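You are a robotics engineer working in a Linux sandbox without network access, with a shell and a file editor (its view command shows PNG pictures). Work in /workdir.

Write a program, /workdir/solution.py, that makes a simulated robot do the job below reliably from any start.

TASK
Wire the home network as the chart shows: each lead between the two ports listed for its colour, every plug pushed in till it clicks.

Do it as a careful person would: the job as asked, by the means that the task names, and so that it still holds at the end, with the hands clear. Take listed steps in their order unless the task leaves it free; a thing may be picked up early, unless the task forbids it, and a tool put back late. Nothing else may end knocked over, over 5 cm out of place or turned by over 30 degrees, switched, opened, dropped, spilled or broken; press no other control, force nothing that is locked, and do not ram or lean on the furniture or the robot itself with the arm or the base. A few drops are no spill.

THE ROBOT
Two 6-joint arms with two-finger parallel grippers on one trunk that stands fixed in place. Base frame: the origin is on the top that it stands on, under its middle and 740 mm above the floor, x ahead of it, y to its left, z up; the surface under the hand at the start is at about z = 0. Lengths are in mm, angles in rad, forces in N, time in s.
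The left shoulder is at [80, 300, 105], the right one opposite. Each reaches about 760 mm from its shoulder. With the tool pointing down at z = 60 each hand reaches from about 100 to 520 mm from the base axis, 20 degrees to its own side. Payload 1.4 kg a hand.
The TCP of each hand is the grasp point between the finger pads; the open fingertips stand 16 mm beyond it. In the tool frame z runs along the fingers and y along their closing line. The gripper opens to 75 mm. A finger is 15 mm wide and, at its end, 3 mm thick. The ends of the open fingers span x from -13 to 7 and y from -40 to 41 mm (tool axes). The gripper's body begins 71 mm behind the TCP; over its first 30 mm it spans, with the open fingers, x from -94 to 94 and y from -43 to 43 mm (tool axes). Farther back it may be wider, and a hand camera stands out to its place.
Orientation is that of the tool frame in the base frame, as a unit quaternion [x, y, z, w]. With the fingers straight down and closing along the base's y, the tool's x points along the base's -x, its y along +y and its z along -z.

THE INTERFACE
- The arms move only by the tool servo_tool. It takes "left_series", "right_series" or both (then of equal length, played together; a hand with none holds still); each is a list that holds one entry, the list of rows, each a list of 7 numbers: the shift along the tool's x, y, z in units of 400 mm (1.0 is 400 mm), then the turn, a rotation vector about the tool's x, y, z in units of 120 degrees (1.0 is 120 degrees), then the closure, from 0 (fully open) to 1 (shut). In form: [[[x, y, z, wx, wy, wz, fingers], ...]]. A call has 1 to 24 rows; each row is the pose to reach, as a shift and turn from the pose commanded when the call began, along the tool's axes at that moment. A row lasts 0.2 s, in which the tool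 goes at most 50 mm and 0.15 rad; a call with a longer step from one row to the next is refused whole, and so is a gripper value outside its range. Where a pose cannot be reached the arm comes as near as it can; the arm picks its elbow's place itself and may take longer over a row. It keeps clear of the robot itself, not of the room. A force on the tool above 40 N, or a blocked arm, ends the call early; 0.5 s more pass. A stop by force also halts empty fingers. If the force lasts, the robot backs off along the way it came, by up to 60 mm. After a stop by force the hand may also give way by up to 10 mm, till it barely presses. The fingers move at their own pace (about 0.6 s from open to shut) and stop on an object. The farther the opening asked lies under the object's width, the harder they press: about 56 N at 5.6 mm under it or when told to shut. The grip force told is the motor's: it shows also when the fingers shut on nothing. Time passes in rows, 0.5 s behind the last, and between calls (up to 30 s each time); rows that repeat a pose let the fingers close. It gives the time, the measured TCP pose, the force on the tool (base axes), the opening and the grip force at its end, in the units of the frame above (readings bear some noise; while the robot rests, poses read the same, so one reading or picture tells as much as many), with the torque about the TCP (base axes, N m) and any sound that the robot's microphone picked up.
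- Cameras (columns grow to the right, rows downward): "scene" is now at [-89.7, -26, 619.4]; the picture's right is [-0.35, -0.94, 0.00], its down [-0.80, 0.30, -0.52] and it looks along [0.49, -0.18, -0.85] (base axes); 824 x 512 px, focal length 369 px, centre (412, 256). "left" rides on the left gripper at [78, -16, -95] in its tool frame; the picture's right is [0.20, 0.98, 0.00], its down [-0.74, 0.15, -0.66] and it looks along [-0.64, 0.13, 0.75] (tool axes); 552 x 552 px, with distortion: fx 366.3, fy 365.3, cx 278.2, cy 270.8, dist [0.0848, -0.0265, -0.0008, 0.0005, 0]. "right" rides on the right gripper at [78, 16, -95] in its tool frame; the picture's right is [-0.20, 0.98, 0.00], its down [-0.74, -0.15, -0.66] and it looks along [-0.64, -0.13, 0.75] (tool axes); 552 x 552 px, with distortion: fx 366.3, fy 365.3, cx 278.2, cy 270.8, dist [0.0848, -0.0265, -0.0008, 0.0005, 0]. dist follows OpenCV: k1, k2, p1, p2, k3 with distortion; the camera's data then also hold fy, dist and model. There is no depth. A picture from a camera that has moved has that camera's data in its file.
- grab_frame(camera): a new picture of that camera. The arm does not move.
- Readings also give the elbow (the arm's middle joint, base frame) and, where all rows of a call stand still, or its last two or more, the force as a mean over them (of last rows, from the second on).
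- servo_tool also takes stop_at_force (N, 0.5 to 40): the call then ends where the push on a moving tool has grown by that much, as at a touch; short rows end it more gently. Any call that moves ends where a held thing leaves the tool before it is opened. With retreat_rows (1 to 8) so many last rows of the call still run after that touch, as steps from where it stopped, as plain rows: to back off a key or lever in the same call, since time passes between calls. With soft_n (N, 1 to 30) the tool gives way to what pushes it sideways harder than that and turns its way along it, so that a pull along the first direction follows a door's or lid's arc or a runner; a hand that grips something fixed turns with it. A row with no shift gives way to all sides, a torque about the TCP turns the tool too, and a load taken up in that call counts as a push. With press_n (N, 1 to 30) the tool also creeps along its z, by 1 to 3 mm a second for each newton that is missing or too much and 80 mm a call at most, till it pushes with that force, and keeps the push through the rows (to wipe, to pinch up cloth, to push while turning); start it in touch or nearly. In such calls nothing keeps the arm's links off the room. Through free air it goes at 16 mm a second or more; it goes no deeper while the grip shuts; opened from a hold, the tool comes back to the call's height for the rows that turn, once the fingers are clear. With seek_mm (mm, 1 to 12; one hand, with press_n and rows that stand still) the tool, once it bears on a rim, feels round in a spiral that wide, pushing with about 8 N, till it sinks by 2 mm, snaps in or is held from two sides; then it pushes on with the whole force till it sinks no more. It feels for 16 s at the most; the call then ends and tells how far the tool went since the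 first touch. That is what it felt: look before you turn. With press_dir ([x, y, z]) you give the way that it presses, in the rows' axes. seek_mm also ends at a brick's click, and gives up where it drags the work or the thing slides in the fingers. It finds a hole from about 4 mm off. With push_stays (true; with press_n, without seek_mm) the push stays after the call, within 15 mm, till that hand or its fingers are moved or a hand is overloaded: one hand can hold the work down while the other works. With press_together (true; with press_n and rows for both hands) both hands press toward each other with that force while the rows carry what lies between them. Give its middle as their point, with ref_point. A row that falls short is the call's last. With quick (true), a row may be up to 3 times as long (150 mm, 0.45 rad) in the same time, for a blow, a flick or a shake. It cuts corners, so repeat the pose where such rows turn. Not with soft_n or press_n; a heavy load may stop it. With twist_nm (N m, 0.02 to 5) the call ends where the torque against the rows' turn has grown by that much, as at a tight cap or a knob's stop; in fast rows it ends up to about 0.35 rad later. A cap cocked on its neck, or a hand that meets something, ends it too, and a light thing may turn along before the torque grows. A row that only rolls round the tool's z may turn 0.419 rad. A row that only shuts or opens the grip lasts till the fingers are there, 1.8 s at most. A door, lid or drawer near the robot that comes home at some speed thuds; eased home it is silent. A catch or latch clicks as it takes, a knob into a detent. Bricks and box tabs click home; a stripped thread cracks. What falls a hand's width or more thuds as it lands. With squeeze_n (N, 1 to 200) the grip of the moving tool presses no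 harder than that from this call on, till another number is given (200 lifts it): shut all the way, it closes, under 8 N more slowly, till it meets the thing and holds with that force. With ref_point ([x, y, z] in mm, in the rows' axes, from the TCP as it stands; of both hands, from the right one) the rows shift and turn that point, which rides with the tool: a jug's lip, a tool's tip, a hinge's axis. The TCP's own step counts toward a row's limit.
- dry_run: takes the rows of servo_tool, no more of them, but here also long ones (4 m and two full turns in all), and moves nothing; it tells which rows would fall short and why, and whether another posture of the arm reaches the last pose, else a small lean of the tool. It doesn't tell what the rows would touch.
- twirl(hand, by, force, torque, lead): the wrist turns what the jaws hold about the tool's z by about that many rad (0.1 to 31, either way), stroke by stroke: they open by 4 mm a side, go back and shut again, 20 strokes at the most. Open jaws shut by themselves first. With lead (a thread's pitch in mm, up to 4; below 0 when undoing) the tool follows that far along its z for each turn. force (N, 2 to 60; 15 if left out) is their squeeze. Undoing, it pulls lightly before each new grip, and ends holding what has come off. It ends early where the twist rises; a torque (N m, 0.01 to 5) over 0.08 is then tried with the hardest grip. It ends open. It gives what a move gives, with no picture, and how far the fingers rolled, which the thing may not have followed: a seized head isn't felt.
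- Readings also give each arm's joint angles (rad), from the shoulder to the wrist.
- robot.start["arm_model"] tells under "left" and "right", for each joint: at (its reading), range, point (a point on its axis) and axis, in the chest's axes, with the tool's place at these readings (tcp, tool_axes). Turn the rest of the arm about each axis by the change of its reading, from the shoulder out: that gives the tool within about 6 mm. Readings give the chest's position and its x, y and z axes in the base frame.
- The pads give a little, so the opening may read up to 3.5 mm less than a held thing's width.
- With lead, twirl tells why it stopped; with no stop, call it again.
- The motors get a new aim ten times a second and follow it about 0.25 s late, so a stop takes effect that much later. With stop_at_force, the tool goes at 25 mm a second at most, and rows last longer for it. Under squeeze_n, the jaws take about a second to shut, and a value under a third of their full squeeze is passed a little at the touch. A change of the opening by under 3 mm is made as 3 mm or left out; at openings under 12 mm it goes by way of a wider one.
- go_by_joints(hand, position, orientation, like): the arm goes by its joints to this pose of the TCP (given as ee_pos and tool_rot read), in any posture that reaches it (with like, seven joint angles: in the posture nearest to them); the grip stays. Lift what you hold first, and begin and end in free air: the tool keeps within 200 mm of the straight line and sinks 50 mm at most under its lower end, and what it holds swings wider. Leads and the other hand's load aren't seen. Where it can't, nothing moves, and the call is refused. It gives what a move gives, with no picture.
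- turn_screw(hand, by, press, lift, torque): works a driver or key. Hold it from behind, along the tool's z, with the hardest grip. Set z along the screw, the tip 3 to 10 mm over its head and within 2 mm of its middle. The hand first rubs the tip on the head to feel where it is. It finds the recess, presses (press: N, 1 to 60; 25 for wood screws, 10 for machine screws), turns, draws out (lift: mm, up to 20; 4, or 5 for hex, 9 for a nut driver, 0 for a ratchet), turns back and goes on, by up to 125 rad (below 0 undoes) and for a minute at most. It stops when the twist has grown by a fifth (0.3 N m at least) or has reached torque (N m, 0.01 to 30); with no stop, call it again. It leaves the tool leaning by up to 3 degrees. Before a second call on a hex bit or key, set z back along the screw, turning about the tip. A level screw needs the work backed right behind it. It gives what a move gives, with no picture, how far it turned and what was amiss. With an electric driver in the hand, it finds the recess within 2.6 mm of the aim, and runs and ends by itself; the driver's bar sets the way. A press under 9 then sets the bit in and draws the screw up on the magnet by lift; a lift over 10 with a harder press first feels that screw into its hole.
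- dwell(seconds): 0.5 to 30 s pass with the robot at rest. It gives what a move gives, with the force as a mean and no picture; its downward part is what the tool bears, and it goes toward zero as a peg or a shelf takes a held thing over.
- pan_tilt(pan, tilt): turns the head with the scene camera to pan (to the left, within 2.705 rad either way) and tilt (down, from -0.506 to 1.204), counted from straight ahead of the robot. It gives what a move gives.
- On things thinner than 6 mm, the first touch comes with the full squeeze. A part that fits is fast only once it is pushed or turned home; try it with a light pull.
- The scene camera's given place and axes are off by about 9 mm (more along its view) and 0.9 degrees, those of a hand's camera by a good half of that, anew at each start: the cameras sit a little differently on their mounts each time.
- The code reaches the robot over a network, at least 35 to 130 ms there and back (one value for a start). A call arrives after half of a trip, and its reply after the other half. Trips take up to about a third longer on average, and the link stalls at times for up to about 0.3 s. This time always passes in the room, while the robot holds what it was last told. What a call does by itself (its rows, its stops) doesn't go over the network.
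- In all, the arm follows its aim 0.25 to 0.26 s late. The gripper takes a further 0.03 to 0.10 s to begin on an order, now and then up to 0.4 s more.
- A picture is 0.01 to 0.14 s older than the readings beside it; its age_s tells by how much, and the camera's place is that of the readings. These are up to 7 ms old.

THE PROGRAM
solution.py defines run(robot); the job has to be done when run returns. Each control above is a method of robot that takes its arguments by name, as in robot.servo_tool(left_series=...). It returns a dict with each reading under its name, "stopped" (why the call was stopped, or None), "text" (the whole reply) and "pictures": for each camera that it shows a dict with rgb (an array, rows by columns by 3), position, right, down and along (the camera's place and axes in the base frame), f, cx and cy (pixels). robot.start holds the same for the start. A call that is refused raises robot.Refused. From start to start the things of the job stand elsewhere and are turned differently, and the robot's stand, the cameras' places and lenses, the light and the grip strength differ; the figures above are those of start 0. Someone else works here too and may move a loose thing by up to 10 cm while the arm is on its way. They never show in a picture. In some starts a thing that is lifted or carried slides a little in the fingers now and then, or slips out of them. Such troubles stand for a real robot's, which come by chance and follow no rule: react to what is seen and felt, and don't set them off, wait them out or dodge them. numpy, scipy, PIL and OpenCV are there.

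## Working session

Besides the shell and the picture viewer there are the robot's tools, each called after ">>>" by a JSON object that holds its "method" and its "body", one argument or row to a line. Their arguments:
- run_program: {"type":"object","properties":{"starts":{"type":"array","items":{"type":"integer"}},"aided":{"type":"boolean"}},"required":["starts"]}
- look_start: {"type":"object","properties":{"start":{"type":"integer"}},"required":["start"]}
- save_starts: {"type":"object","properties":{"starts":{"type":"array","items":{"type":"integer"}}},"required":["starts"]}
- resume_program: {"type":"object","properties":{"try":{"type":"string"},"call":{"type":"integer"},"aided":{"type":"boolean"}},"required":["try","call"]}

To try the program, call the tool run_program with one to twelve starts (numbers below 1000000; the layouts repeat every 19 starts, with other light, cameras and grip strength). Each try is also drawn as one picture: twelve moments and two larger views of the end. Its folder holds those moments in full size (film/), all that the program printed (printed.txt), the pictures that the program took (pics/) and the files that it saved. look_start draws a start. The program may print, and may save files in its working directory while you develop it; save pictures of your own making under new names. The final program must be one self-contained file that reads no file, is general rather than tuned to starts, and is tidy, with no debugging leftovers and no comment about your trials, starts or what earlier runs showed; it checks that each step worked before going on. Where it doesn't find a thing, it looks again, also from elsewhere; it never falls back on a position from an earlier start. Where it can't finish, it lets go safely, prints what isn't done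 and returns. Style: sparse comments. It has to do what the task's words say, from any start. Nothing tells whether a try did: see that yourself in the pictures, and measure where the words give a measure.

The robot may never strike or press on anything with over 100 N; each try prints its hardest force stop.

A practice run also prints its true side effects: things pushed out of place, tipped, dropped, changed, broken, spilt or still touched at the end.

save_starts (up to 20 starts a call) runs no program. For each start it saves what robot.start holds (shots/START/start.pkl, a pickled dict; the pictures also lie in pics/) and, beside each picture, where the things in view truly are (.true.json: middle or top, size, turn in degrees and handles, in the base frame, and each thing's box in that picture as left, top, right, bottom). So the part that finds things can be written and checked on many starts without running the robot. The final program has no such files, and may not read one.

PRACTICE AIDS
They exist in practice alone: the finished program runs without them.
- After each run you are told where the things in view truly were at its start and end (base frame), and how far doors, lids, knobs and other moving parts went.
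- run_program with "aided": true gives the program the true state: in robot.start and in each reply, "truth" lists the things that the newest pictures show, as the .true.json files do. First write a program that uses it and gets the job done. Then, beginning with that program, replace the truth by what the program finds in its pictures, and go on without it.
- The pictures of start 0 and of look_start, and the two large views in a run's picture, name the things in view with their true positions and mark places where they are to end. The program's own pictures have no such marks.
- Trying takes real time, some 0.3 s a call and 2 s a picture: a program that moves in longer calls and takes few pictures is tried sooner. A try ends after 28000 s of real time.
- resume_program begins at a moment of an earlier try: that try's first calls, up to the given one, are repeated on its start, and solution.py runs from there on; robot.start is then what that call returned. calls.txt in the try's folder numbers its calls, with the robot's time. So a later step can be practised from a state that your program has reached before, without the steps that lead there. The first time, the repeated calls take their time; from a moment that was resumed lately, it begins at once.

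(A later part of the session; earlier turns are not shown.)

```bash
cd /workdir && cat src/c_fingers.py src/d_plugs.py
```

```text
# ---------------------------------------------------------------- the fingers in the hand's picture

def finger_points(side, width, points):
    """Tool-frame points from (x, distance outward of the pad, z)."""
    return np.array([(x, side * (width / 2 + t), z) for x, t, z in points], float)


def finger_outline(width):
    o = Outline()
    for s in (-1, 1):
        near, far, knee, root, corner, ridge, top = finger_points(s, width, [
            (5, 0, 16), (-5, 0, 16), (-16, 0, 4.6), (-45.7, 0, -38), (5, 2.8, 16), (7.1, 6.4, -13.1), (7.6, 19.3, -45)])
        o.line(near, far, (0, 0, 1), 0, 6)
        o.line(far, knee, (-1, 0, 0), 0, 8)
        o.line(knee, root, (-1, 0, 0), 0, 10)
        o.line(near, corner, (1, 0, 1), 0, 4)
        o.line(corner, ridge, (0, s, 0), 0, 10)
        o.line(ridge, top, (0, s, 0), 0, 10)
    return o.array()


def finger_response(view, uv, kind):
    return slope(np.log(sample(view.rgb, uv).max(-1) + 25)) / 0.05


def fit_mount(view, width, told):
    """The camera's pose in the tool frame, by the open fingers, and the share of edges that fit."""
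    edges = finger_outline(width)
    dv, du = np.gradient(cv2.GaussianBlur(np.log(view.rgb.max(-1) + 25), (0, 0), 1.5))
    gradient = np.dstack([du, dv])
    moves = np.mgrid[-44:45, -44:45].reshape(2, -1).T
    best = (-np.inf, None)
    for depth in range(-15, 16, 3):
        T = shift(0, 0, depth) @ inv(told)
        uv, normal = across(view, T, edges)
        score = np.tanh(10 * (sample(gradient, uv + moves[:, None]) * normal).sum(-1)).sum(1)
        if score.max() > best[0]:
            best = (score.max(), shift(*moves[score.argmax()] * T[2, 3] / view.focal) @ T)
    T, _, edges, good = fit_outline(view, best[1], lambda T: edges, finger_response, inv(told),
                                    [6, 6, 6, 0.01, 0.01, 0.01], [6, 4, 3, 2, 1.5], told)
    return inv(T), good.mean()


def hide_fingers(view, mount, width, both=True):
    """Marks what the hand hides. Of a thing between the fingers, only the camera's side is hidden."""
    view.hidden[:] = 0
    view.hidden[:100] = 1
    lower = [(5, 0.2, 16), (-5, 0.2, 16), (5, 2.8, 16), (-5, 2.8, 16), (-16, 0.2, 4.6)]
    middle = [(7.1, 0.9, -13.1), (7.1, 6.4, -13.1), (-28.3, 0, -13.1), (-28.3, 4, -13.1)]
    upper = [(8, 1.5, -45), (7.6, 19.3, -45), (-50, 0, -45), (-50, 15, -45)]
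    root = [(10, 0, -71), (10, 28, -71), (-60, 0, -71), (-60, 28, -71)]
    for s in (-1, 1) if both else (np.sign(mount[1, 3]),):
        for part in (lower + middle, middle + upper, upper + root):
            view.hide(carry(inv(mount), finger_points(s, width, part)))


# ---------------------------------------------------------------- plugs in a picture

TABLE_COLOUR = np.array([130, 163, 188], np.float32)
# Each lead's hue, how far it may be off (degrees), and its least saturation.
HUES = {
    "red": (0, 13, 0.45), "orange": (28, 12, 0.42), "yellow": (54, 14, 0.38), "green": (135, 25, 0.35),
    "teal": (182, 14, 0.48), "blue": (219, 16, 0.56), "purple": (272, 24, 0.33), "pink": (326, 21, 0.17),
}


class Shape:
    """A plug's nose and body, each as length, width and height, and its length with the boot."""

    def __init__(self, nose, body, length):
        self.nose, self.body, self.length = np.array(nose), np.array(body), length
        self.back = -nose[0] - body[0]
        self.nose_box = np.array([[-nose[0], -nose[1] / 2, -nose[2] / 2], [0, nose[1] / 2, nose[2] / 2]])
        self.body_box = np.array([[self.back, -body[1] / 2, -body[2] / 2], [-nose[0], body[1] / 2, body[2] / 2]])
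        self.boot_box = np.array([[-length - 20, -4.0, -3.6], [self.back - 0.5, 4.0, 3.6]])
        self.rest = body[2] / 2


NETWORK = Shape((13.0, 11.7, 8.0), (23.6, 14.0, 12.0), 49.0)
USB = Shape((8.1, 11.8, 4.5), (23.7, 15.8, 8.9), 45.0)
NOSE, BODY, GLEAM = range(3)
LYING = (4, 4, 2.5, 0.06, 0.04, 0.15)
FINE = (4, 3, 2, 1.5)


def shape_of(colour):
    return USB if colour == "black" else NETWORK


def ramp(value, low, high):
    return np.clip((value - low) / (high - low), 0, 1)


def balance(view):
    """Finds the gains that give the table its known colour, and each pixel's brightness against its surroundings."""
    v, u = np.mgrid[10:view.size[1]:8, 10:view.size[0]:8].reshape(2, -1)
    spot = view.on_plane(np.c_[u, v], 0)
    rgb = view.rgb[v, u]
    ratio = rgb[:, 2] / (rgb[:, 0] + 1)
    table = ((spot[:, 0] < -5) & (spot[:, 0] > -400) & (spot[:, 1] > -500) & (spot[:, 1] < 420) & (view.hidden[v, u] == 0)
             & (ratio > 1.12) & (ratio < 2.1) & (rgb[:, 1] > 55))
    view.gain = TABLE_COLOUR / np.median(rgb[table], 0) if table.sum() > 30 else np.ones(3, np.float32)
    light = np.minimum(view.rgb[..., 2] * view.gain[2], 195).astype(np.float32)
    size = 71 if view.on_hand else 17
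    around = cv2.morphologyEx(cv2.blur(light, (3, 3)), cv2.MORPH_CLOSE, np.ones((size, size), np.uint8))
    view.shade = (light / (around + 1)).astype(np.float32)


def tones(view, uv):
    """Hue, saturation, brightness and shade, with the table's colour as the standard."""
    full = 253 * view.gain.min()
    rgb = np.minimum(sample(view.rgb, uv) * view.gain, full).astype(np.float32)
    # Glaring pink has more red than the picture holds.
    rgb[..., 0] += np.clip(2 * (rgb[..., 2] - rgb[..., 1]), 0, 45) * ramp(rgb[..., 0] / full, 0.97, 0.995)
    hsv = cv2.cvtColor(rgb.reshape(1, -1, 3), cv2.COLOR_RGB2HSV).reshape(rgb.shape)
    return (*np.moveaxis(hsv, -1, 0), sample(view.shade, uv))


def like_lead(colour, tone):
    hue, saturation, value, shade = tone
    if colour == "black":
        return ramp(shade, 0.6, 0.46) * ramp(saturation * value, 32, 22) * ramp(value, 125, 100)
    middle, spread, least = HUES[colour]
    off = np.abs((hue - middle + 180) % 360 - 180)
    return ramp(off, spread + 3, spread - 3) * ramp(saturation, least - 0.06, least + 0.06) * ramp(value, 30, 50)


def like_nose(tone):
    _, saturation, value, _ = tone
    return ramp(saturation, 0.27, 0.17) * ramp(value, 100, 140) * (1 - like_lead("pink", tone))


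def behind(points, eye, box):
    with np.errstate(divide="ignore", invalid="ignore"):
        a, b = (box[:, None] - points) / (eye - points)
    return np.maximum(np.minimum(a, b).max(1), 0) < np.maximum(a, b).min(1)


def box_outline(box, eye, radius, kind):
    """The silhouette of a box with rounded edges, seen from eye."""
    o = Outline()
    low, high = box[0] + radius, box[1] - radius
    for a in range(3):
        b, c = (a + 1) % 3, (a + 2) % 3
        for sb in (-1, 1):
            for sc in (-1, 1):
                start = low.copy()
                start[b], start[c] = (high if sb > 0 else low)[b], (high if sc > 0 else low)[c]
                if ((eye - start)[b] * sb > 0) == ((eye - start)[c] * sc > 0):
                    continue
                out = unit(np.cross(np.eye(3)[a], eye - start))
                out *= np.sign(out[b] * sb + out[c] * sc)
                span = np.eye(3)[a] * (high - low)
                o.line(start + radius * out, start + radius * out + span, out, kind, 10 if a == 0 else 8 if a == 1 else 5)
    return o.array()


def plug_outline(shape, T):
    eye = inv(T)[:3, 3]
    body = box_outline(shape.body_box, eye, 1.0, BODY)
    body = body[~behind(body[:, :3], eye, shape.boot_box)]
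    if shape is NETWORK:
        nose = box_outline(shape.nose_box, eye, 0.0, NOSE)
        latch = (body[:, 0] > -shape.nose[0] - 1.5) & (np.abs(body[:, 1]) < 3) & (body[:, 2] > 0)
        return np.vstack([nose[~behind(nose[:, :3], eye, shape.body_box + [[-0.5], [0.5]])], body[~latch]])
    # A black side that is seen at a low angle mirrors the table, and the top's rear edge gleams.
    _, wide, high = shape.body_box[1]
    low = (np.abs(body[:, 3]) > 0.9) & (body[:, 2] < 0) & (abs(eye[1]) < 0.4 * np.linalg.norm(eye))
    body[low, 2], body[low, 10] = high - 1.2, 0.9
    gleam = Outline()
    gleam.line((shape.back + 0.4, -wide, high - 0.2), (shape.back + 0.4, wide, high - 0.2), (1, 0, 1), GLEAM, 8, 0.7)
    return np.vstack([body, gleam.array()]) if eye[0] < shape.back else body


def plug_response(colour):
    def respond(view, uv, kind):
        rgb = sample(view.rgb, uv) * view.gain
        if colour == "black":
            light = np.log(rgb.mean(-1) + 20)
            ridge = smooth(light) - np.maximum(np.roll(smooth(light), 5, 1), np.roll(smooth(light), -5, 1))
            dark = np.roll(smooth(light), 4, 1) < np.percentile(light, 15) + 0.35
            return np.where((kind == BODY)[:, None], slope(light) * dark / 0.025, ridge / 0.04)
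        change = slope(rgb)
        tone = tones(view, uv)
        lead, nose = like_lead(colour, tone), like_nose(tone)
        body = np.linalg.norm(change, axis=-1) * (smooth(np.roll(lead, 4, 1) * (1 - np.roll(lead, -4, 1))) > 0.25)
        tip = -change.sum(-1) / 1.7 * (smooth(np.roll(nose, 4, 1)) > 0.25)
        return np.where((kind == BODY)[:, None], body, tip) / 6

    return respond


def smooth(values):
    return gaussian_filter1d(values, 1.5, axis=1, mode="nearest")


def fit_plug(view, colour, start, prior, sigma, reaches, search=0):
    """Refines a plug's pose in the view's frame. Gives the pose, its information and which edge points fit."""
    shape, respond, back = shape_of(colour), plug_response(colour), inv(view.T)
    T = back @ start
    if search:
        T = best_shift(view, T, plug_outline(shape, T), respond, search)
    T, info, _, good = fit_outline(view, T, lambda T: plug_outline(shape, T), respond, back @ prior, sigma, reaches,
                                   shift(-22))
    return view.T @ T, info, good


def plug_probes(shape):
    """Spots in and around a lying plug: its body, boot and nose, and the space beside them and ahead."""
    def grid(xs, ys, z):
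        return np.array([(x, y, z) for x in xs for y in ys], float)

    nose, wide = shape.nose[0], shape.body[1] / 2
    return [grid(np.linspace(shape.back + 2, -nose - 2, 5), (2.2 - wide, 0, wide - 2.2), 1),
            grid(np.linspace(-shape.length - 3, shape.back - 4, 5), (0,), 0),
            grid(np.linspace(-0.55 * nose, -1.5, 3), (-3, 0, 3), 1.5),
            grid(np.linspace(shape.back + 2, -2, 6), (-wide - 4.5, wide + 4.5), 0),
            grid(shape.back - np.array([7, 10, 13]), (-7, 7), 0),
            grid((5, 8, 11), (-2, 0, 2), 0)]


def plug_scores(view, colour, spots):
    """How much a plug seems to lie at each of these (x, y, z, yaw) of its nose."""
    means = []
    c, s = np.cos(spots[:, 3:]), np.sin(spots[:, 3:])
    for k, p in enumerate(plug_probes(shape_of(colour))):
        points = spots[:, None, :3] + np.dstack([c * p[:, 0] - s * p[:, 1], s * p[:, 0] + c * p[:, 1], 0 * c + p[:, 2]])
        uv = view.project(points)
        tone, seen = tones(view, uv), view.shows(uv)
        lead, white = like_lead(colour, tone), like_nose(tone) * (colour != "black")
        like = lead if k < 2 else white if k == 2 else 1 - np.maximum(lead, 0.6 * white)
        if colour == "black" and k:
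            eye = view.T[:3, 3]
            seen &= (points[..., 0] - eye[0]) * eye[2] / (eye[2] - points[..., 2]) + eye[0] < -3
        means.append(np.where(seen, like, 0.3 if k < 3 else 0.8).mean(1) * (k != 1 or points[..., 0].max(1) < -4))
    body, boot, nose, beside, neck, ahead = means
    if colour == "black":
        return body ** 2 * (0.05 + 0.95 * boot) * (0.2 + 0.8 * beside) * (0.4 + 0.6 * neck) * (0.2 + 0.8 * ahead ** 2)
    return body * (0.1 + 0.9 * nose) * (0.55 + 0.45 * boot) * (0.25 + 0.75 * beside) * (0.7 + 0.3 * neck) * (0.7 + 0.3 * ahead)


def find_plugs(view, colour, area):
    """The plugs of a colour that lie in an area (x from, x to, y from, y to), each with its score."""
    shape, least = shape_of(colour), 0.45 if colour == "black" else 0.22
    x, y = np.meshgrid(np.arange(area[0], min(area[1], -4), 1.5), np.arange(area[2], area[3], 1.5), indexing="ij")
    if min(x.shape) < 3:
        return []
    uv = view.project(np.dstack([x, y, 0 * x + shape.rest]))
    lead = (like_lead(colour, tones(view, uv)) * view.shows(uv)).astype(np.float32)
    thick = cv2.GaussianBlur(lead, (0, 0), 3.5)
    found = []
    for _ in range(12):
        _, top, _, (j, i) = cv2.minMaxLoc(thick)
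        if top < 0.42:
            break
        cv2.circle(thick, (j, i), 7, 0, -1)
        best = np.array([x[i, j], y[i, j], 0.0])
        for steps in [(np.arange(-6, 7, 3), np.arange(-6, 7, 3), np.arange(-180, 180, 12) * DEG),
                      (np.arange(-2, 3), np.arange(-2, 3), np.arange(-9, 10, 3) * DEG)]:
            trials = best + np.array(np.meshgrid(*steps)).reshape(3, -1).T
            reach = shape.nose[0] + shape.body[0] / 2
            spots = np.c_[trials[:, 0] + reach * np.cos(trials[:, 2]), trials[:, 1] + reach * np.sin(trials[:, 2]),
                          np.full(len(trials), shape.rest), trials[:, 2]]
            scores = plug_scores(view, colour, spots)
            near = scores >= 0.98 * scores.max()
            k = scores.argmax()
            near &= np.abs(trials[:, 2] - trials[k, 2]) < 0.4
            best, spot = trials[near].mean(0), spots[near].mean(0)
        score, T = scores[k], shift(*spot[:3]) @ turn(spot[3])
        if T[0, 3] > 8:
            continue
        if score > least and view.on_hand:
            fitted, _, good = fit_plug(view, colour, T, T, LYING, FINE, 5)
            sure = ramp(good.sum() / max(len(good), 36), 0.35, 0.75)
            found.append((score ** 0.5 * (0.2 + 0.8 * sure), fitted if sure > 0.3 else T))
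        elif score > least:
            found.append((score / 2, T))
    kept = []
    for score, T in sorted(found, key=lambda pair: -pair[0]):
        if all(np.linalg.norm(middle_of(T) - middle_of(other)) > 11 for _, other in kept):
            kept.append((score, T))
    return kept


def middle_of(plug):
    return carry(plug, (-22, 0, 0))


def seat(port, depth):
    """A plug's pose at this depth in a port."""
    return shift(depth, PORTS[port], PORT_Z + 0.4)


def corners(box):
    return np.array([(x, y, z) for x in box[:, 0] for y in box[:, 1] for z in box[:, 2]])


def hide_plug(view, colour, plug):
    shape = shape_of(colour)
    for box in (shape.body_box, shape.boot_box):
        view.hide(carry(inv(view.T) @ plug, corners(box)))


def clutter(view, points, colours):
    """Whether a lead of these colours shows at each of these points."""
    uv = view.project(points)
    tone = tones(view, uv)
    like = [like_nose(tone) if colour == "white" else like_lead(colour, tone) for colour in colours]
    return (np.max(like, 0) > 0.5) & view.shows(uv)


def disc(radius):
    return cv2.getStructuringElement(cv2.MORPH_ELLIPSE, (2 * radius + 1,) * 2)
```

```bash
cd /workdir && cat src/e_kin.py src/f_arm.py
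```

```text
# ---------------------------------------------------------------- kinematics

JOINTS = [0, 1, 3, 4, 5, 6]


class Chain:
    def __init__(self, model, chest):
        self.at = np.array(model["at"])[JOINTS]
        self.points = np.array(model["point"])[JOINTS] + chest
        self.axes = unit(np.array(model["axis"])[JOINTS])
        self.limits = np.array(model["range"])[JOINTS]
        self.tool = pose(Rotation.from_matrix(np.array(model["tool_axes"]).T).as_matrix(), model["tcp"] + chest)

    def forward(self, q):
        """The tool's pose and the Jacobian at the TCP."""
        T, axes, points = np.eye(4), [], []
        for axis, point, angle in zip(self.axes, self.points, q - self.at):
            axes.append(T[:3, :3] @ axis)
            points.append(carry(T, point))
            rot = cv2.Rodrigues(axis * angle)[0]
            T = T @ pose(rot, point - rot @ point)
        T = T @ self.tool
        axes = np.array(axes)
        return T, np.vstack([np.cross(axes, T[:3, 3] - np.array(points)).T, axes.T])

    def inverse(self, T, q, zeros):
        """The joint angles for a pose, and how far they fall short of it."""
        scale = np.array([1, 1, 1, 60, 60, 60.0])
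        for _ in range(50):
            now, J = self.forward(q + zeros)
            miss = scale * np.r_[T[:3, 3] - now[:3, 3], Rotation.from_matrix(T[:3, :3] @ now[:3, :3].T).as_rotvec()]
            if np.linalg.norm(miss) < 0.01:
                break
            J = J * scale[:, None]
            step = np.linalg.solve(J.T @ J + 20 * np.eye(6), J.T @ miss)
            J = J * (q != np.where(step < 0, *self.limits.T))
            step = np.linalg.solve(J.T @ J + 20 * np.eye(6), J.T @ miss)
            if np.abs(step).max() < 1e-5:
                break
            q = np.clip(q + step * min(1, 0.4 / np.abs(step).max()), *self.limits.T)
        return q, np.linalg.norm(miss)


# ---------------------------------------------------------------- an arm

# How far friction and weight hold each joint off its aim, and the joints' springs (N mm a rad).
LAG = np.array([6.5, 17, 16, 15, 15, 14]) * 1e-3
SAG = np.array([0, 2.5, 2.5, 0, 0, 0]) * 1e-3
SHAKE = LAG * [1, 1, -1, -1, 1, 1]
STIFFNESS = np.array([80, 80, 80, 11, 11, 11]) * 1e3
OPEN = 75.0
NEAREST = 175.0
DOWN = pose(np.diag([-1.0, 1.0, -1.0]))
# Spreads of the base's place, the joints' zeros, the tool's place and a part that changes from pose to pose.
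DOUBT = np.r_[14, 8, 3, 0.005, 0.005, 0.025, [0.035] * 6, [1.0] * 3, [0.008] * 3, [1.3] * 3, [0.005] * 3]
PLAY = np.r_[[0.7] * 3, [0.003] * 3]
STRAIN = np.r_[[2.0] * 3, [0.008] * 3]


class Mishap(Exception):
    """A step that did not work."""


def hand_pose(position, yaw=0.0, tilt=0.0):
    """The tool with its fingers leaning forward by tilt."""
    return shift(*position) @ turn(yaw, -tilt) @ DOWN


def play(plans, **options):
    """Sends each arm's joint aims as rows, together, in as many calls as they need. False if a call was stopped."""
    plans = {arm: np.array([arm.aim] + arm.spaced(aims)) for arm, aims in plans.items()}
    count = max(len(aims) for aims in plans.values()) - 1
    for arm, aims in plans.items():
        at = np.linspace(0, len(aims) - 1, count + 1)[1:]
        plans[arm] = np.array([np.interp(at, np.arange(len(aims)), joint) for joint in aims.T]).T
    for first in range(0, count, 24):
        parts = {arm: aims[first:first + 24] for arm, aims in plans.items()}
        series = {arm.side + "_series": [arm.rows(part)] for arm, part in parts.items()}
        reply = next(iter(plans)).robot.servo_tool(**series, **options)
        for arm, part in parts.items():
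            arm.note(reply)
            arm.heard += str(reply.get("heard") or "")
            arm.aim = arm.q.copy() if reply["stopped"] else part[-1]
            arm.stopped |= bool(reply["stopped"])
        if reply["stopped"]:
            return False
    return True


class Arm:
    """Moves the fingers to poses in the row frame, and learns from the ports where they truly are."""

    def __init__(self, robot, side, base, plugged):
        self.robot, self.side, self.base, self.plugged = robot, side, base, plugged
        self.chain = Chain(robot.start["arm_model"][side], np.array(robot.start["chest position"]))
        self.foot = carry(base, self.chain.points[0])[:2]
        self.note(robot.start)
        self.aim = self.q.copy()
        self.opening, self.heard, self.stopped = OPEN, "", False
        self.held, self.colour = None, None
        self.told_mount = inv(self.chain.forward(self.q)[0]) @ View(robot.start["pictures"][side]).told
        self.mount = self.told_mount
        self.error, self.doubt = np.zeros(24), np.diag(DOUBT ** 2)
        self.sighted_at = self.tool()

    def note(self, reply):
        self.reply = reply
        self.width = reply[self.side + "_width"]
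        q = np.array(reply[self.side + "_joint angles"])[JOINTS]
        T, J = self.chain.forward(q)
        miss = np.array(reply[self.side + "_ee_pos"]) - T[:3, 3]
        self.q = q + J[:3].T @ np.linalg.solve(J[:3] @ J[:3].T + 1e4 * np.eye(3), miss)

    def tool(self, q=None, error=None):
        q, e = self.q if q is None else q, self.error if error is None else error
        return twist(e[:6]) @ self.base @ self.chain.forward(q + e[6:12])[0] @ twist(e[12:18] + e[18:])

    def joints(self, tool, near=None):
        """The readings at which the fingers are at this pose, and how far they fall short."""
        e = self.error
        T = inv(twist(e[:6]) @ self.base) @ tool @ inv(twist(e[12:18] + e[18:]))
        return self.chain.inverse(T, self.q if near is None else near, e[6:12])

    def reaches(self, tool):
        q, short = self.joints(tool, self.chain.at)
        room = np.minimum(q - self.chain.limits[:, 0], self.chain.limits[:, 1] - q).min()
        return short < 0.5 and room > 0.04 and np.linalg.norm(tool[:2, 3] - self.foot) > NEAREST

    def rows(self, aims):
        origin, closure = inv(self.chain.forward(self.aim)[0]), float(np.clip(1 - self.opening / OPEN, 0, 1))
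        units = [400] * 3 + [120 * DEG] * 3
        return [[*map(float, untwist(origin @ self.chain.forward(q)[0]) / units), closure] for q in aims]

    def play(self, aims, **options):
        return play({self: aims}, **options)

    def path(self, *legs):
        """Joint aims for straight legs, each a pose and its mm a row, leading each joint by what its friction takes.

        Gives the aims, and the angles that the joints should then have.
        """
        here, q = self.tool(), self.q
        lead = np.clip(self.aim - q + SAG, -LAG, LAG)
        aims, run = [], np.zeros(6)
        for target, pace in legs:
            way, spin = target[:3, 3] - here[:3, 3], untwist(inv(here) @ target)[3:]
            count = int(max(np.linalg.norm(way) / pace, np.linalg.norm(spin) / min(0.09, pace / 200))) + 1
            for k in np.arange(1, count + 1) / count:
                step, short = self.joints(shift(*k * way) @ here @ twist(np.r_[0, 0, 0, k * spin]), q)
                if short > 15:
                    raise Mishap("out of reach")
                run = np.where(run * (step - q) < 0, 0, run) + step - q
                lead = np.where(np.abs(run) > 0.002, np.sign(run) * LAG, lead)
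                aims.append(np.clip(step + lead - SAG, *self.chain.limits.T))
                q = step
            here = target
        return aims, q

    def move(self, *targets, pace=30.0, rest=2, settle=False):
        """Goes through these poses. To settle, a fading shake lets the joints slip to the middle of their friction's band."""
        aims, q = self.path(*[(target, pace) for target in targets])
        if settle:
            aims += [q - SAG + SHAKE * a * (-1) ** k for k, a in enumerate(np.linspace(1.9, 0.7, 8))] + [q - SAG]
        else:
            aims += aims[-1:] * rest
        return self.play(aims)

    def regain(self):
        """After a stop the robot's aim is not known. In free air, it is where the joints settle."""
        self.stopped = False
        self.play([self.aim + SHAKE * a * (-1) ** k for k, a in enumerate(np.linspace(2.2, 0.6, 12))] + [self.aim] * 2)
        self.aim = self.q - SAG

    def bearing(self, q, wrench):
        """How far the aims lie off the angles q for the held plug to press with this force and torque at its nose."""
        T, J = self.chain.forward(q + self.error[6:12])
        nose = T[:3, :3] @ self.held[:3]
        force, torque = nose[:, :3] @ wrench[:3], nose[:, :3] @ wrench[3:]
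        return J.T @ np.r_[force, np.cross(nose[:, 3], force) + torque] / STIFFNESS

    def spaced(self, aims):
        """The aims with more between them where a row would be too long."""
        out, last = [], self.aim
        for q in aims:
            d = untwist(inv(self.chain.forward(last)[0]) @ self.chain.forward(q)[0])
            count = int(max(np.linalg.norm(d[:3]) / 45, np.linalg.norm(d[3:]) / 0.135)) + 1
            out += [last + (q - last) * (k + 1) / count for k in range(count)]
            last = q
        return out

    def grip(self, opening, rows=3, **options):
        self.opening = opening
        return self.play([self.aim] * rows, **options)

    def picture(self):
        reply = self.robot.grab_frame(camera=self.side)
        self.heard += str(reply.get("heard") or "")
        view = View(reply["pictures"][self.side])
        view.T = self.tool() @ self.mount
        hide_fingers(view, self.mount, self.width)
        balance(view)
        return view

    def look(self, learn=True):
        """A picture from the hand, placed by the ports where they show."""
        view = self.picture()
        for port, colour in self.plugged.items():
            hide_plug(view, colour, seat(port, shape_of(colour).nose[0]))
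        clear = view.hidden.copy()
        if self.held is not None:
            hide_plug(view, self.colour, self.tool() @ self.held)
        view.placed = self.sight(view, learn)
        view.hidden = clear
        return view

    def expect(self):
        """How the errors show in the tool's pose, and the spread of that pose."""
        here = self.tool()
        keep = np.r_[np.ones(18), [np.exp(-np.linalg.norm(here[:3, 3] - self.sighted_at[:3, 3]) / 120)] * 6]
        self.error = self.error * keep
        self.doubt = self.doubt * np.outer(keep, keep) + np.diag((1 - keep ** 2) * DOUBT ** 2)
        self.sighted_at = here = self.tool()
        H = np.array([untwist(inv(here) @ self.tool(error=self.error + 1e-5 * e)) / 1e-5 for e in np.eye(24)]).T
        return H, H @ self.doubt @ H.T + np.diag(PLAY ** 2)

    def sight(self, view, learn=True, start=None):
        """Sets the view's pose by the ports that it shows, and learns from that unless the arm is strained."""
        H, spread = self.expect()
        view.T = self.tool() @ self.mount
        loose = spread if learn else spread + np.diag(STRAIN ** 2)
        T, info, ports, cases = fit_row(view, view.T if start is None else start, view.T, loose, inv(self.mount),
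                                        [4, 3, 2, 1.5], 13 if start is None else 4)
        if ports.sum() < max(8, 0.45 * len(ports)) or ports.sum() + cases.sum() < 24:
            return False
        if learn:
            gain = self.doubt @ H.T @ np.linalg.inv(spread)
            self.error = self.error + gain @ untwist(inv(self.tool()) @ T @ inv(self.mount))
            self.doubt = self.doubt - gain @ (spread - np.linalg.inv(info)) @ gain.T
        view.T = T
        return True
```

```bash
cd /workdir && cat src/g_hand.py
```

```text
# ---------------------------------------------------------------- what a hand does with a plug

TILT = 30 * DEG
CRUISE = 78.0
CORD = 5.5
# Holds, each the fingers' tilt and the hand's turn against the plug. The firm ones can push it home.
FIRM = [(TILT, a * DEG) for a in (0, 22, -22)]
LIGHT = [(8 * DEG, a * DEG) for a in (0, 25, -25, 180)]


class Cramped(Mishap):
    """The plug cannot be taken as it lies."""


def raised(T, z):
    return shift(0, 0, max(z - T[2, 3], 0)) @ T


def heading(plug):
    return np.arctan2(plug[1, 0], plug[0, 0])


def lying(colour, x, y, yaw=0.0):
    return shift(x, y, shape_of(colour).rest) @ turn(yaw)


def grasp_pose(colour, plug, hold=FIRM[0], along=0.0, aside=0.0):
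    """The tool with its pads so far ahead of the rear of the plug's body, and down to its underside."""
    shape = shape_of(colour)
    pads = shift(*carry(plug, (shape.back + 7.5 + along, 0, 0))) @ turn(heading(plug) + hold[1])
    tilt = hold[0] + np.clip(plug[2, 0], -0.12, 0.07)
    return pads @ hand_pose((-5, aside, -shape.rest), 0, tilt) @ shift(-5, 0, -16)


def finger_room(view, colour, plug):
    """The distance to the nearest thing, on a half-millimetre grid round the plug from (-100, -40) on."""
    shape = shape_of(colour)
    x, y = np.meshgrid(np.arange(-100, 20, 0.5), np.arange(-40, 40.1, 0.5), indexing="ij")
    points = carry(shift(*plug[:3, 3]) @ turn(heading(plug)), np.dstack([x, y, 0 * x + 3 - shape.rest]))
    half = np.where(x > shape.back, shape.body[1] / 2, np.where(x > -shape.length, 4.2, CORD / 2))
    own = (np.abs(y) < half) & (x < 0)
    hidden = view.hidden.copy()
    for box in (shape.nose_box, shape.body_box):
        view.hide(carry(inv(view.T) @ plug, corners(box + [[-0.5], [0.5]])))
    bright, white, black = (np.uint8(clutter(view, points, colours)) for colours in (HUES, ["white"], ["black"]))
    view.hidden = hidden
    # What is dark right beside a lead is its shadow.
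    black &= 1 - cv2.dilate(bright | white | own, disc(11))
    taken = cv2.medianBlur(bright, 3) | cv2.morphologyEx(white | black, cv2.MORPH_OPEN, disc(2))
    return 0.5 * cv2.distanceTransform(np.uint8(~(own | (taken > 0) | (points[..., 0] > -3))), cv2.DIST_L2, 3)


def finger_places(view, colour, plug, hold, anywhere):
    """Where along the plug the fingers have room, their offset to its left, their opening and that room."""
    shape, room = shape_of(colour), finger_room(view, colour, plug)
    places = [(d, 0.1 * abs(d)) for d in (0, -2, 2, 4, 6)]
    if anywhere:
        places += [(d, 1.0) for d in (9, 12, 15)] + [(d, 1.5) for d in (-26, -31, -36, -41)]
    span, across = np.meshgrid(np.arange(-11, 5.5) if hold in FIRM else np.arange(-7, 7.5), np.arange(-28, 28.1, 0.5))
    options = []
    for along, cost in places:
        spots = carry(shift(shape.back + 7.5 + along) @ turn(hold[1]), np.dstack([span, across, 0 * span]))
        free = sample(room, 2 * (spots[..., 1::-1] + (40, 100))).min(1) - 1.7
        merit = np.minimum(free, 5.5) - 0.12 * (np.abs(across[:, 0]) - (7 if along > -10 else 3))
        left, right = (np.where(side * across[:, 0] > 0, merit, -np.inf).argmax() for side in (1, -1))
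        aside, opening = (across[left, 0] + across[right, 0]) / 2, across[left, 0] - across[right, 0] - 3.2
        options.append((min(merit[left], merit[right]) - cost, along, aside, opening, min(free[left], free[right])))
    return max(options)[1:]


class Hand(Arm):
    def go(self, *targets, **how):
        """A move through free air."""
        self.move(*targets, **how)
        self.check()
        if np.abs((self.aim - self.q) / LAG).max() > 5:
            self.regain()

    def check(self):
        if self.held is not None and self.width < 2:
            self.held = None
            self.regain()
            raise Mishap("the plug slipped out")
        if self.stopped:
            self.regain()
            raise Mishap("the arm was stopped")

    def travel(self, target, height=CRUISE, **how):
        self.go(raised(self.tool(), height), raised(target, height), target, **how)

    def within_reach(self, x, y, z, yaw=0.0, tilt=14 * DEG):
        """The nearest pose to this one that the arm can take."""
        x = min(x, -45)
        for dx, dy in sorted(np.mgrid[-80:81:20, -100:101:20].reshape(2, -1).T.tolist(), key=np.linalg.norm):
            tool = hand_pose((x + dx, y + dy, z), yaw, tilt)
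            if x + dx <= -45 and self.reaches(tool):
                return tool
        raise Mishap("out of reach")

    def withdraw(self):
        """Goes to its own side, out of the other hand's way."""
        x, y, _ = carry(self.base, (300, 345 if self.side == "left" else -345, 0))
        if np.linalg.norm(self.tool()[:3, 3] - (x, y, 150)) > 30:
            self.go(raised(self.tool(), CRUISE), hand_pose((x, y, 150), 0, 12 * DEG), pace=40, rest=0)

    def calibrate(self, poses):
        """Finds the camera's place on the hand and the arm's errors. Gives the pictures."""
        shots = []
        for x, y, z, yaw, tilt in poses:
            self.go(self.within_reach(x, y, z, yaw * DEG, tilt * DEG), pace=40, rest=3)
            shots.append((self.picture(), self.q))
        brightest = View(self.robot.start["pictures"][self.side])
        brightest.rgb = np.max([brightest.rgb] + [view.rgb for view, _ in shots], 0)
        self.mount = fit_mount(brightest, self.width, self.told_mount)[0]
        for k, (view, self.q) in enumerate(shots):
            hide_fingers(view, self.mount, self.width)
            start, guess = None, self.tool() @ self.mount
            if k < 2:
                at = shift(*guess[:3, 3])
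                start = find_row(view, [at @ turn(a * DEG, 0, b * DEG) @ shift(dx) @ inv(at) @ guess
                                        for a in (-4, 0, 4) for b in (-3, 0, 3) for dx in (-15, 0, 15)], (40, 30), 6)[0]
            view.placed = self.sight(view, True, start)
            balance(view)
        return [view for view, _ in shots]

    def close_look(self, learn=True, both=False):
        view = self.look(learn)
        hide_fingers(view, self.mount, self.width, both)
        view.tool = view.T @ inv(self.mount)
        return view

    def pick(self, colour, plug, hold, anywhere=False):
        """Takes a plug up by the rear of its body or, if that will do, anywhere along it."""
        shape = shape_of(colour)
        self.opening = 32
        self.travel(shift(0, 0, 32) @ grasp_pose(colour, plug, hold), settle=True)
        view = self.close_look(both=True)
        plug, _, good = fit_plug(view, colour, plug, plug, LYING, (6,) + FINE, 18)
        if good.sum() < max(16, 0.4 * len(good)):
            raise Mishap("the plug is not there")
        along, aside, self.opening, room = finger_places(view, colour, plug, hold, anywhere)
        if room < (-0.3 if anywhere else 0.5):
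            raise Cramped("no room for the fingers")
        plug = self.tool() @ inv(view.tool) @ plug
        grasp = grasp_pose(colour, plug, hold, along, aside)
        if room < 3.5 or abs((inv(grasp) @ self.tool())[1, 3]) > 3:
            self.go(shift(0, 0, 22) @ grasp, pace=8, settle=True)
        self.move(shift(0, 0, 18) @ grasp, shift(0, 0, -0.5) @ grasp, pace=6)
        guess = inv(self.tool()) @ plug
        on_body = along > -10
        if on_body:
            view = self.close_look(learn=False, both=True)
            guess = view.tool @ guess
            guess = inv(view.tool) @ fit_plug(view, colour, guess, guess, (2, 2, 2, 0.03, 0.02, 0.04), (6,) + FINE, 10)[0]
        self.grip(0, 5)
        if not (shape.body[2] - 2.5 < self.width < shape.body[1] + 0.5 if on_body else 2.5 < self.width < 8.5):
            self.let_go()
            raise Mishap("the grip missed")
        # The jaws centre the plug and square it to themselves.
        pivot = shift(shape.back + 7.5 + along)
        guess = guess @ pivot
        axis, across = unit(guess[:3, 0] * (1, 0, 1)), np.array([0, np.sign(guess[1, 1]), 0])
        guess = pose(np.array([axis, across, np.cross(axis, across)]).T, guess[:3, 3] * (1, 0, 1))
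        self.held, self.colour = guess @ inv(pivot), colour
        if on_body:
            self.refit(self.close_look(learn=False))
        self.go(shift(0, 0, 30) @ self.tool(), pace=12, rest=0)

    def holding(self, plug):
        """The tool's pose for the held plug to be here."""
        return plug @ inv(self.held)

    def bring(self, *places, pace=22):
        """Carries the held plug through these poses, leaving out those on the way that are out of reach."""
        tools = [self.holding(plug) for plug in places]
        self.go(*[tool for tool in tools[:-1] if self.reaches(tool)], tools[-1], pace=pace, rest=0)

    def let_go(self, opening=26):
        self.held = None
        self.grip(opening, 3)
        self.move(raised(shift(0, 0, 25) @ self.tool(), CRUISE), pace=15, rest=0)
        if self.stopped:
            self.regain()

    def lay(self, plug):
        self.go(self.holding(shift(0, 0, 14) @ plug), self.holding(plug), pace=10)
        self.let_go(self.width + 10)

    def refit(self, view):
        """Finds the plug between the fingers anew, also where it has slid."""
        guess = view.tool @ self.held
        plug, _, good = fit_plug(view, self.colour, guess, guess, (0.6, 0.3, 0.6, 0.01, 0.02, 0.012), FINE)
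        if good.mean() < 0.55:
            slid, _, better = fit_plug(view, self.colour, guess, guess, (3, 0.3, 3, 0.01, 0.1, 0.012), (6,) + FINE, 16)
            if better.sum() > 1.25 * good.sum() and better.mean() > 0.55:
                plug, good = slid, better
        self.held = inv(view.tool) @ plug
        return good.mean()

    def offset(self, port, learn=False):
        """Where the held plug's nose is seen to be, from the port's mouth."""
        view = self.close_look(learn)
        if learn:
            self.refit(view)
        return (inv(seat(port, 0)) @ view.tool @ self.held)[:3, 3]

    def rock(self, port, force, depth, cycles=3):
        """Pushes the held plug on, rocking it from side to side, as hard as the wrist can at the most."""
        q = self.joints(self.holding(seat(port, depth)))[0]
        push, twisting = self.bearing(q, np.eye(6)[0]), self.bearing(q, 1100 * np.eye(6)[5])
        force = min(force, ((0.45 - np.abs(twisting)) / np.abs(push)).min())
        return self.play([q - SAG + force * push + way * twisting for way in (1, 1, -1, -1) * cycles + (0,)])

    def ease(self, port, depth):
        q = self.joints(self.holding(seat(port, depth)))[0]
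        self.play([q - SAG + self.bearing(q, 2 * np.eye(6)[0]) + SHAKE * a for a in (1.5, -1.2, 0.9, 0)])

    def enter(self, port):
        """Sets the held plug's nose into the port."""
        self.go(self.holding(shift(0, 0, 25) @ seat(port, -18)), self.holding(seat(port, -10)), pace=15)
        self.offset(port, learn=True)
        lean, last = np.zeros(2), np.full(2, np.inf)
        for dither in [(0, 0), (0, 0), (0, 1.5), (0, -1.5), (1.5, 0), (-1.5, 0), (0, 3), (0, -3)]:
            back, ahead = (self.holding(seat(port, depth) @ shift(0, *lean + dither)) for depth in (-7, 3.5))
            aims, q = self.path((back, 4), (ahead, 2.5))
            self.play(aims + [aims[-1] + self.bearing(q, np.array([f, 0, 0, 0, 0, 0])) for f in (0, 1.5, 3.5, 3.5)])
            self.check()
            seen = self.offset(port)
            depth, miss = seen[0], seen[1:]
            if depth > 1.2 or np.linalg.norm(miss) < 1.5 or np.linalg.norm(miss - last) < 0.4:
                self.rock(port, 12, 5, 2)
                deeper = self.offset(port)[0]
                if self.heard or deeper > max(depth + 1.5, 2) or deeper > 4:
                    return
            lean, last = np.clip(lean - 0.8 * (miss - dither), -5, 5), miss
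        self.move(self.holding(seat(port, -15)), pace=6, rest=0)
        raise Mishap("the plug missed its port")

    def press(self, port, forces):
        """Pushes the plug on till it clicks."""
        home = shape_of(self.colour).nose[0]
        for force in forces:
            if self.heard or not self.rock(port, force, home - 2):
                break
        self.ease(port, home if self.heard else home - 4)

    def regrip(self, port, tilt):
        """Takes the half-seated plug anew with the hand lower behind it, which gives a harder push."""
        plug = seat(port, shape_of(self.colour).nose[0] - 4)
        grasp = grasp_pose(self.colour, plug, (tilt, 0.0), -1)
        self.held = None
        self.grip(self.width + 11)
        self.go(shift(0, 0, 16) @ grasp, pace=10, settle=True)
        self.look()
        self.go(grasp, pace=5)
        self.grip(0, 5)
        self.held = inv(self.close_look(learn=False).tool) @ plug
        self.check()

    def plug_in(self, port):
        self.heard = ""
        self.enter(port)
        self.press(port, (18, 26, 26))
        for tilt in (44, 48):
            if not self.heard:
                self.regrip(port, tilt * DEG)
                self.press(port, (24, 29, 33, 33))
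        clicked = bool(self.heard)
        self.let_go(self.width + 11)
        self.plugged[port] = self.colour
        if not clicked:
            raise Mishap("no click")
```

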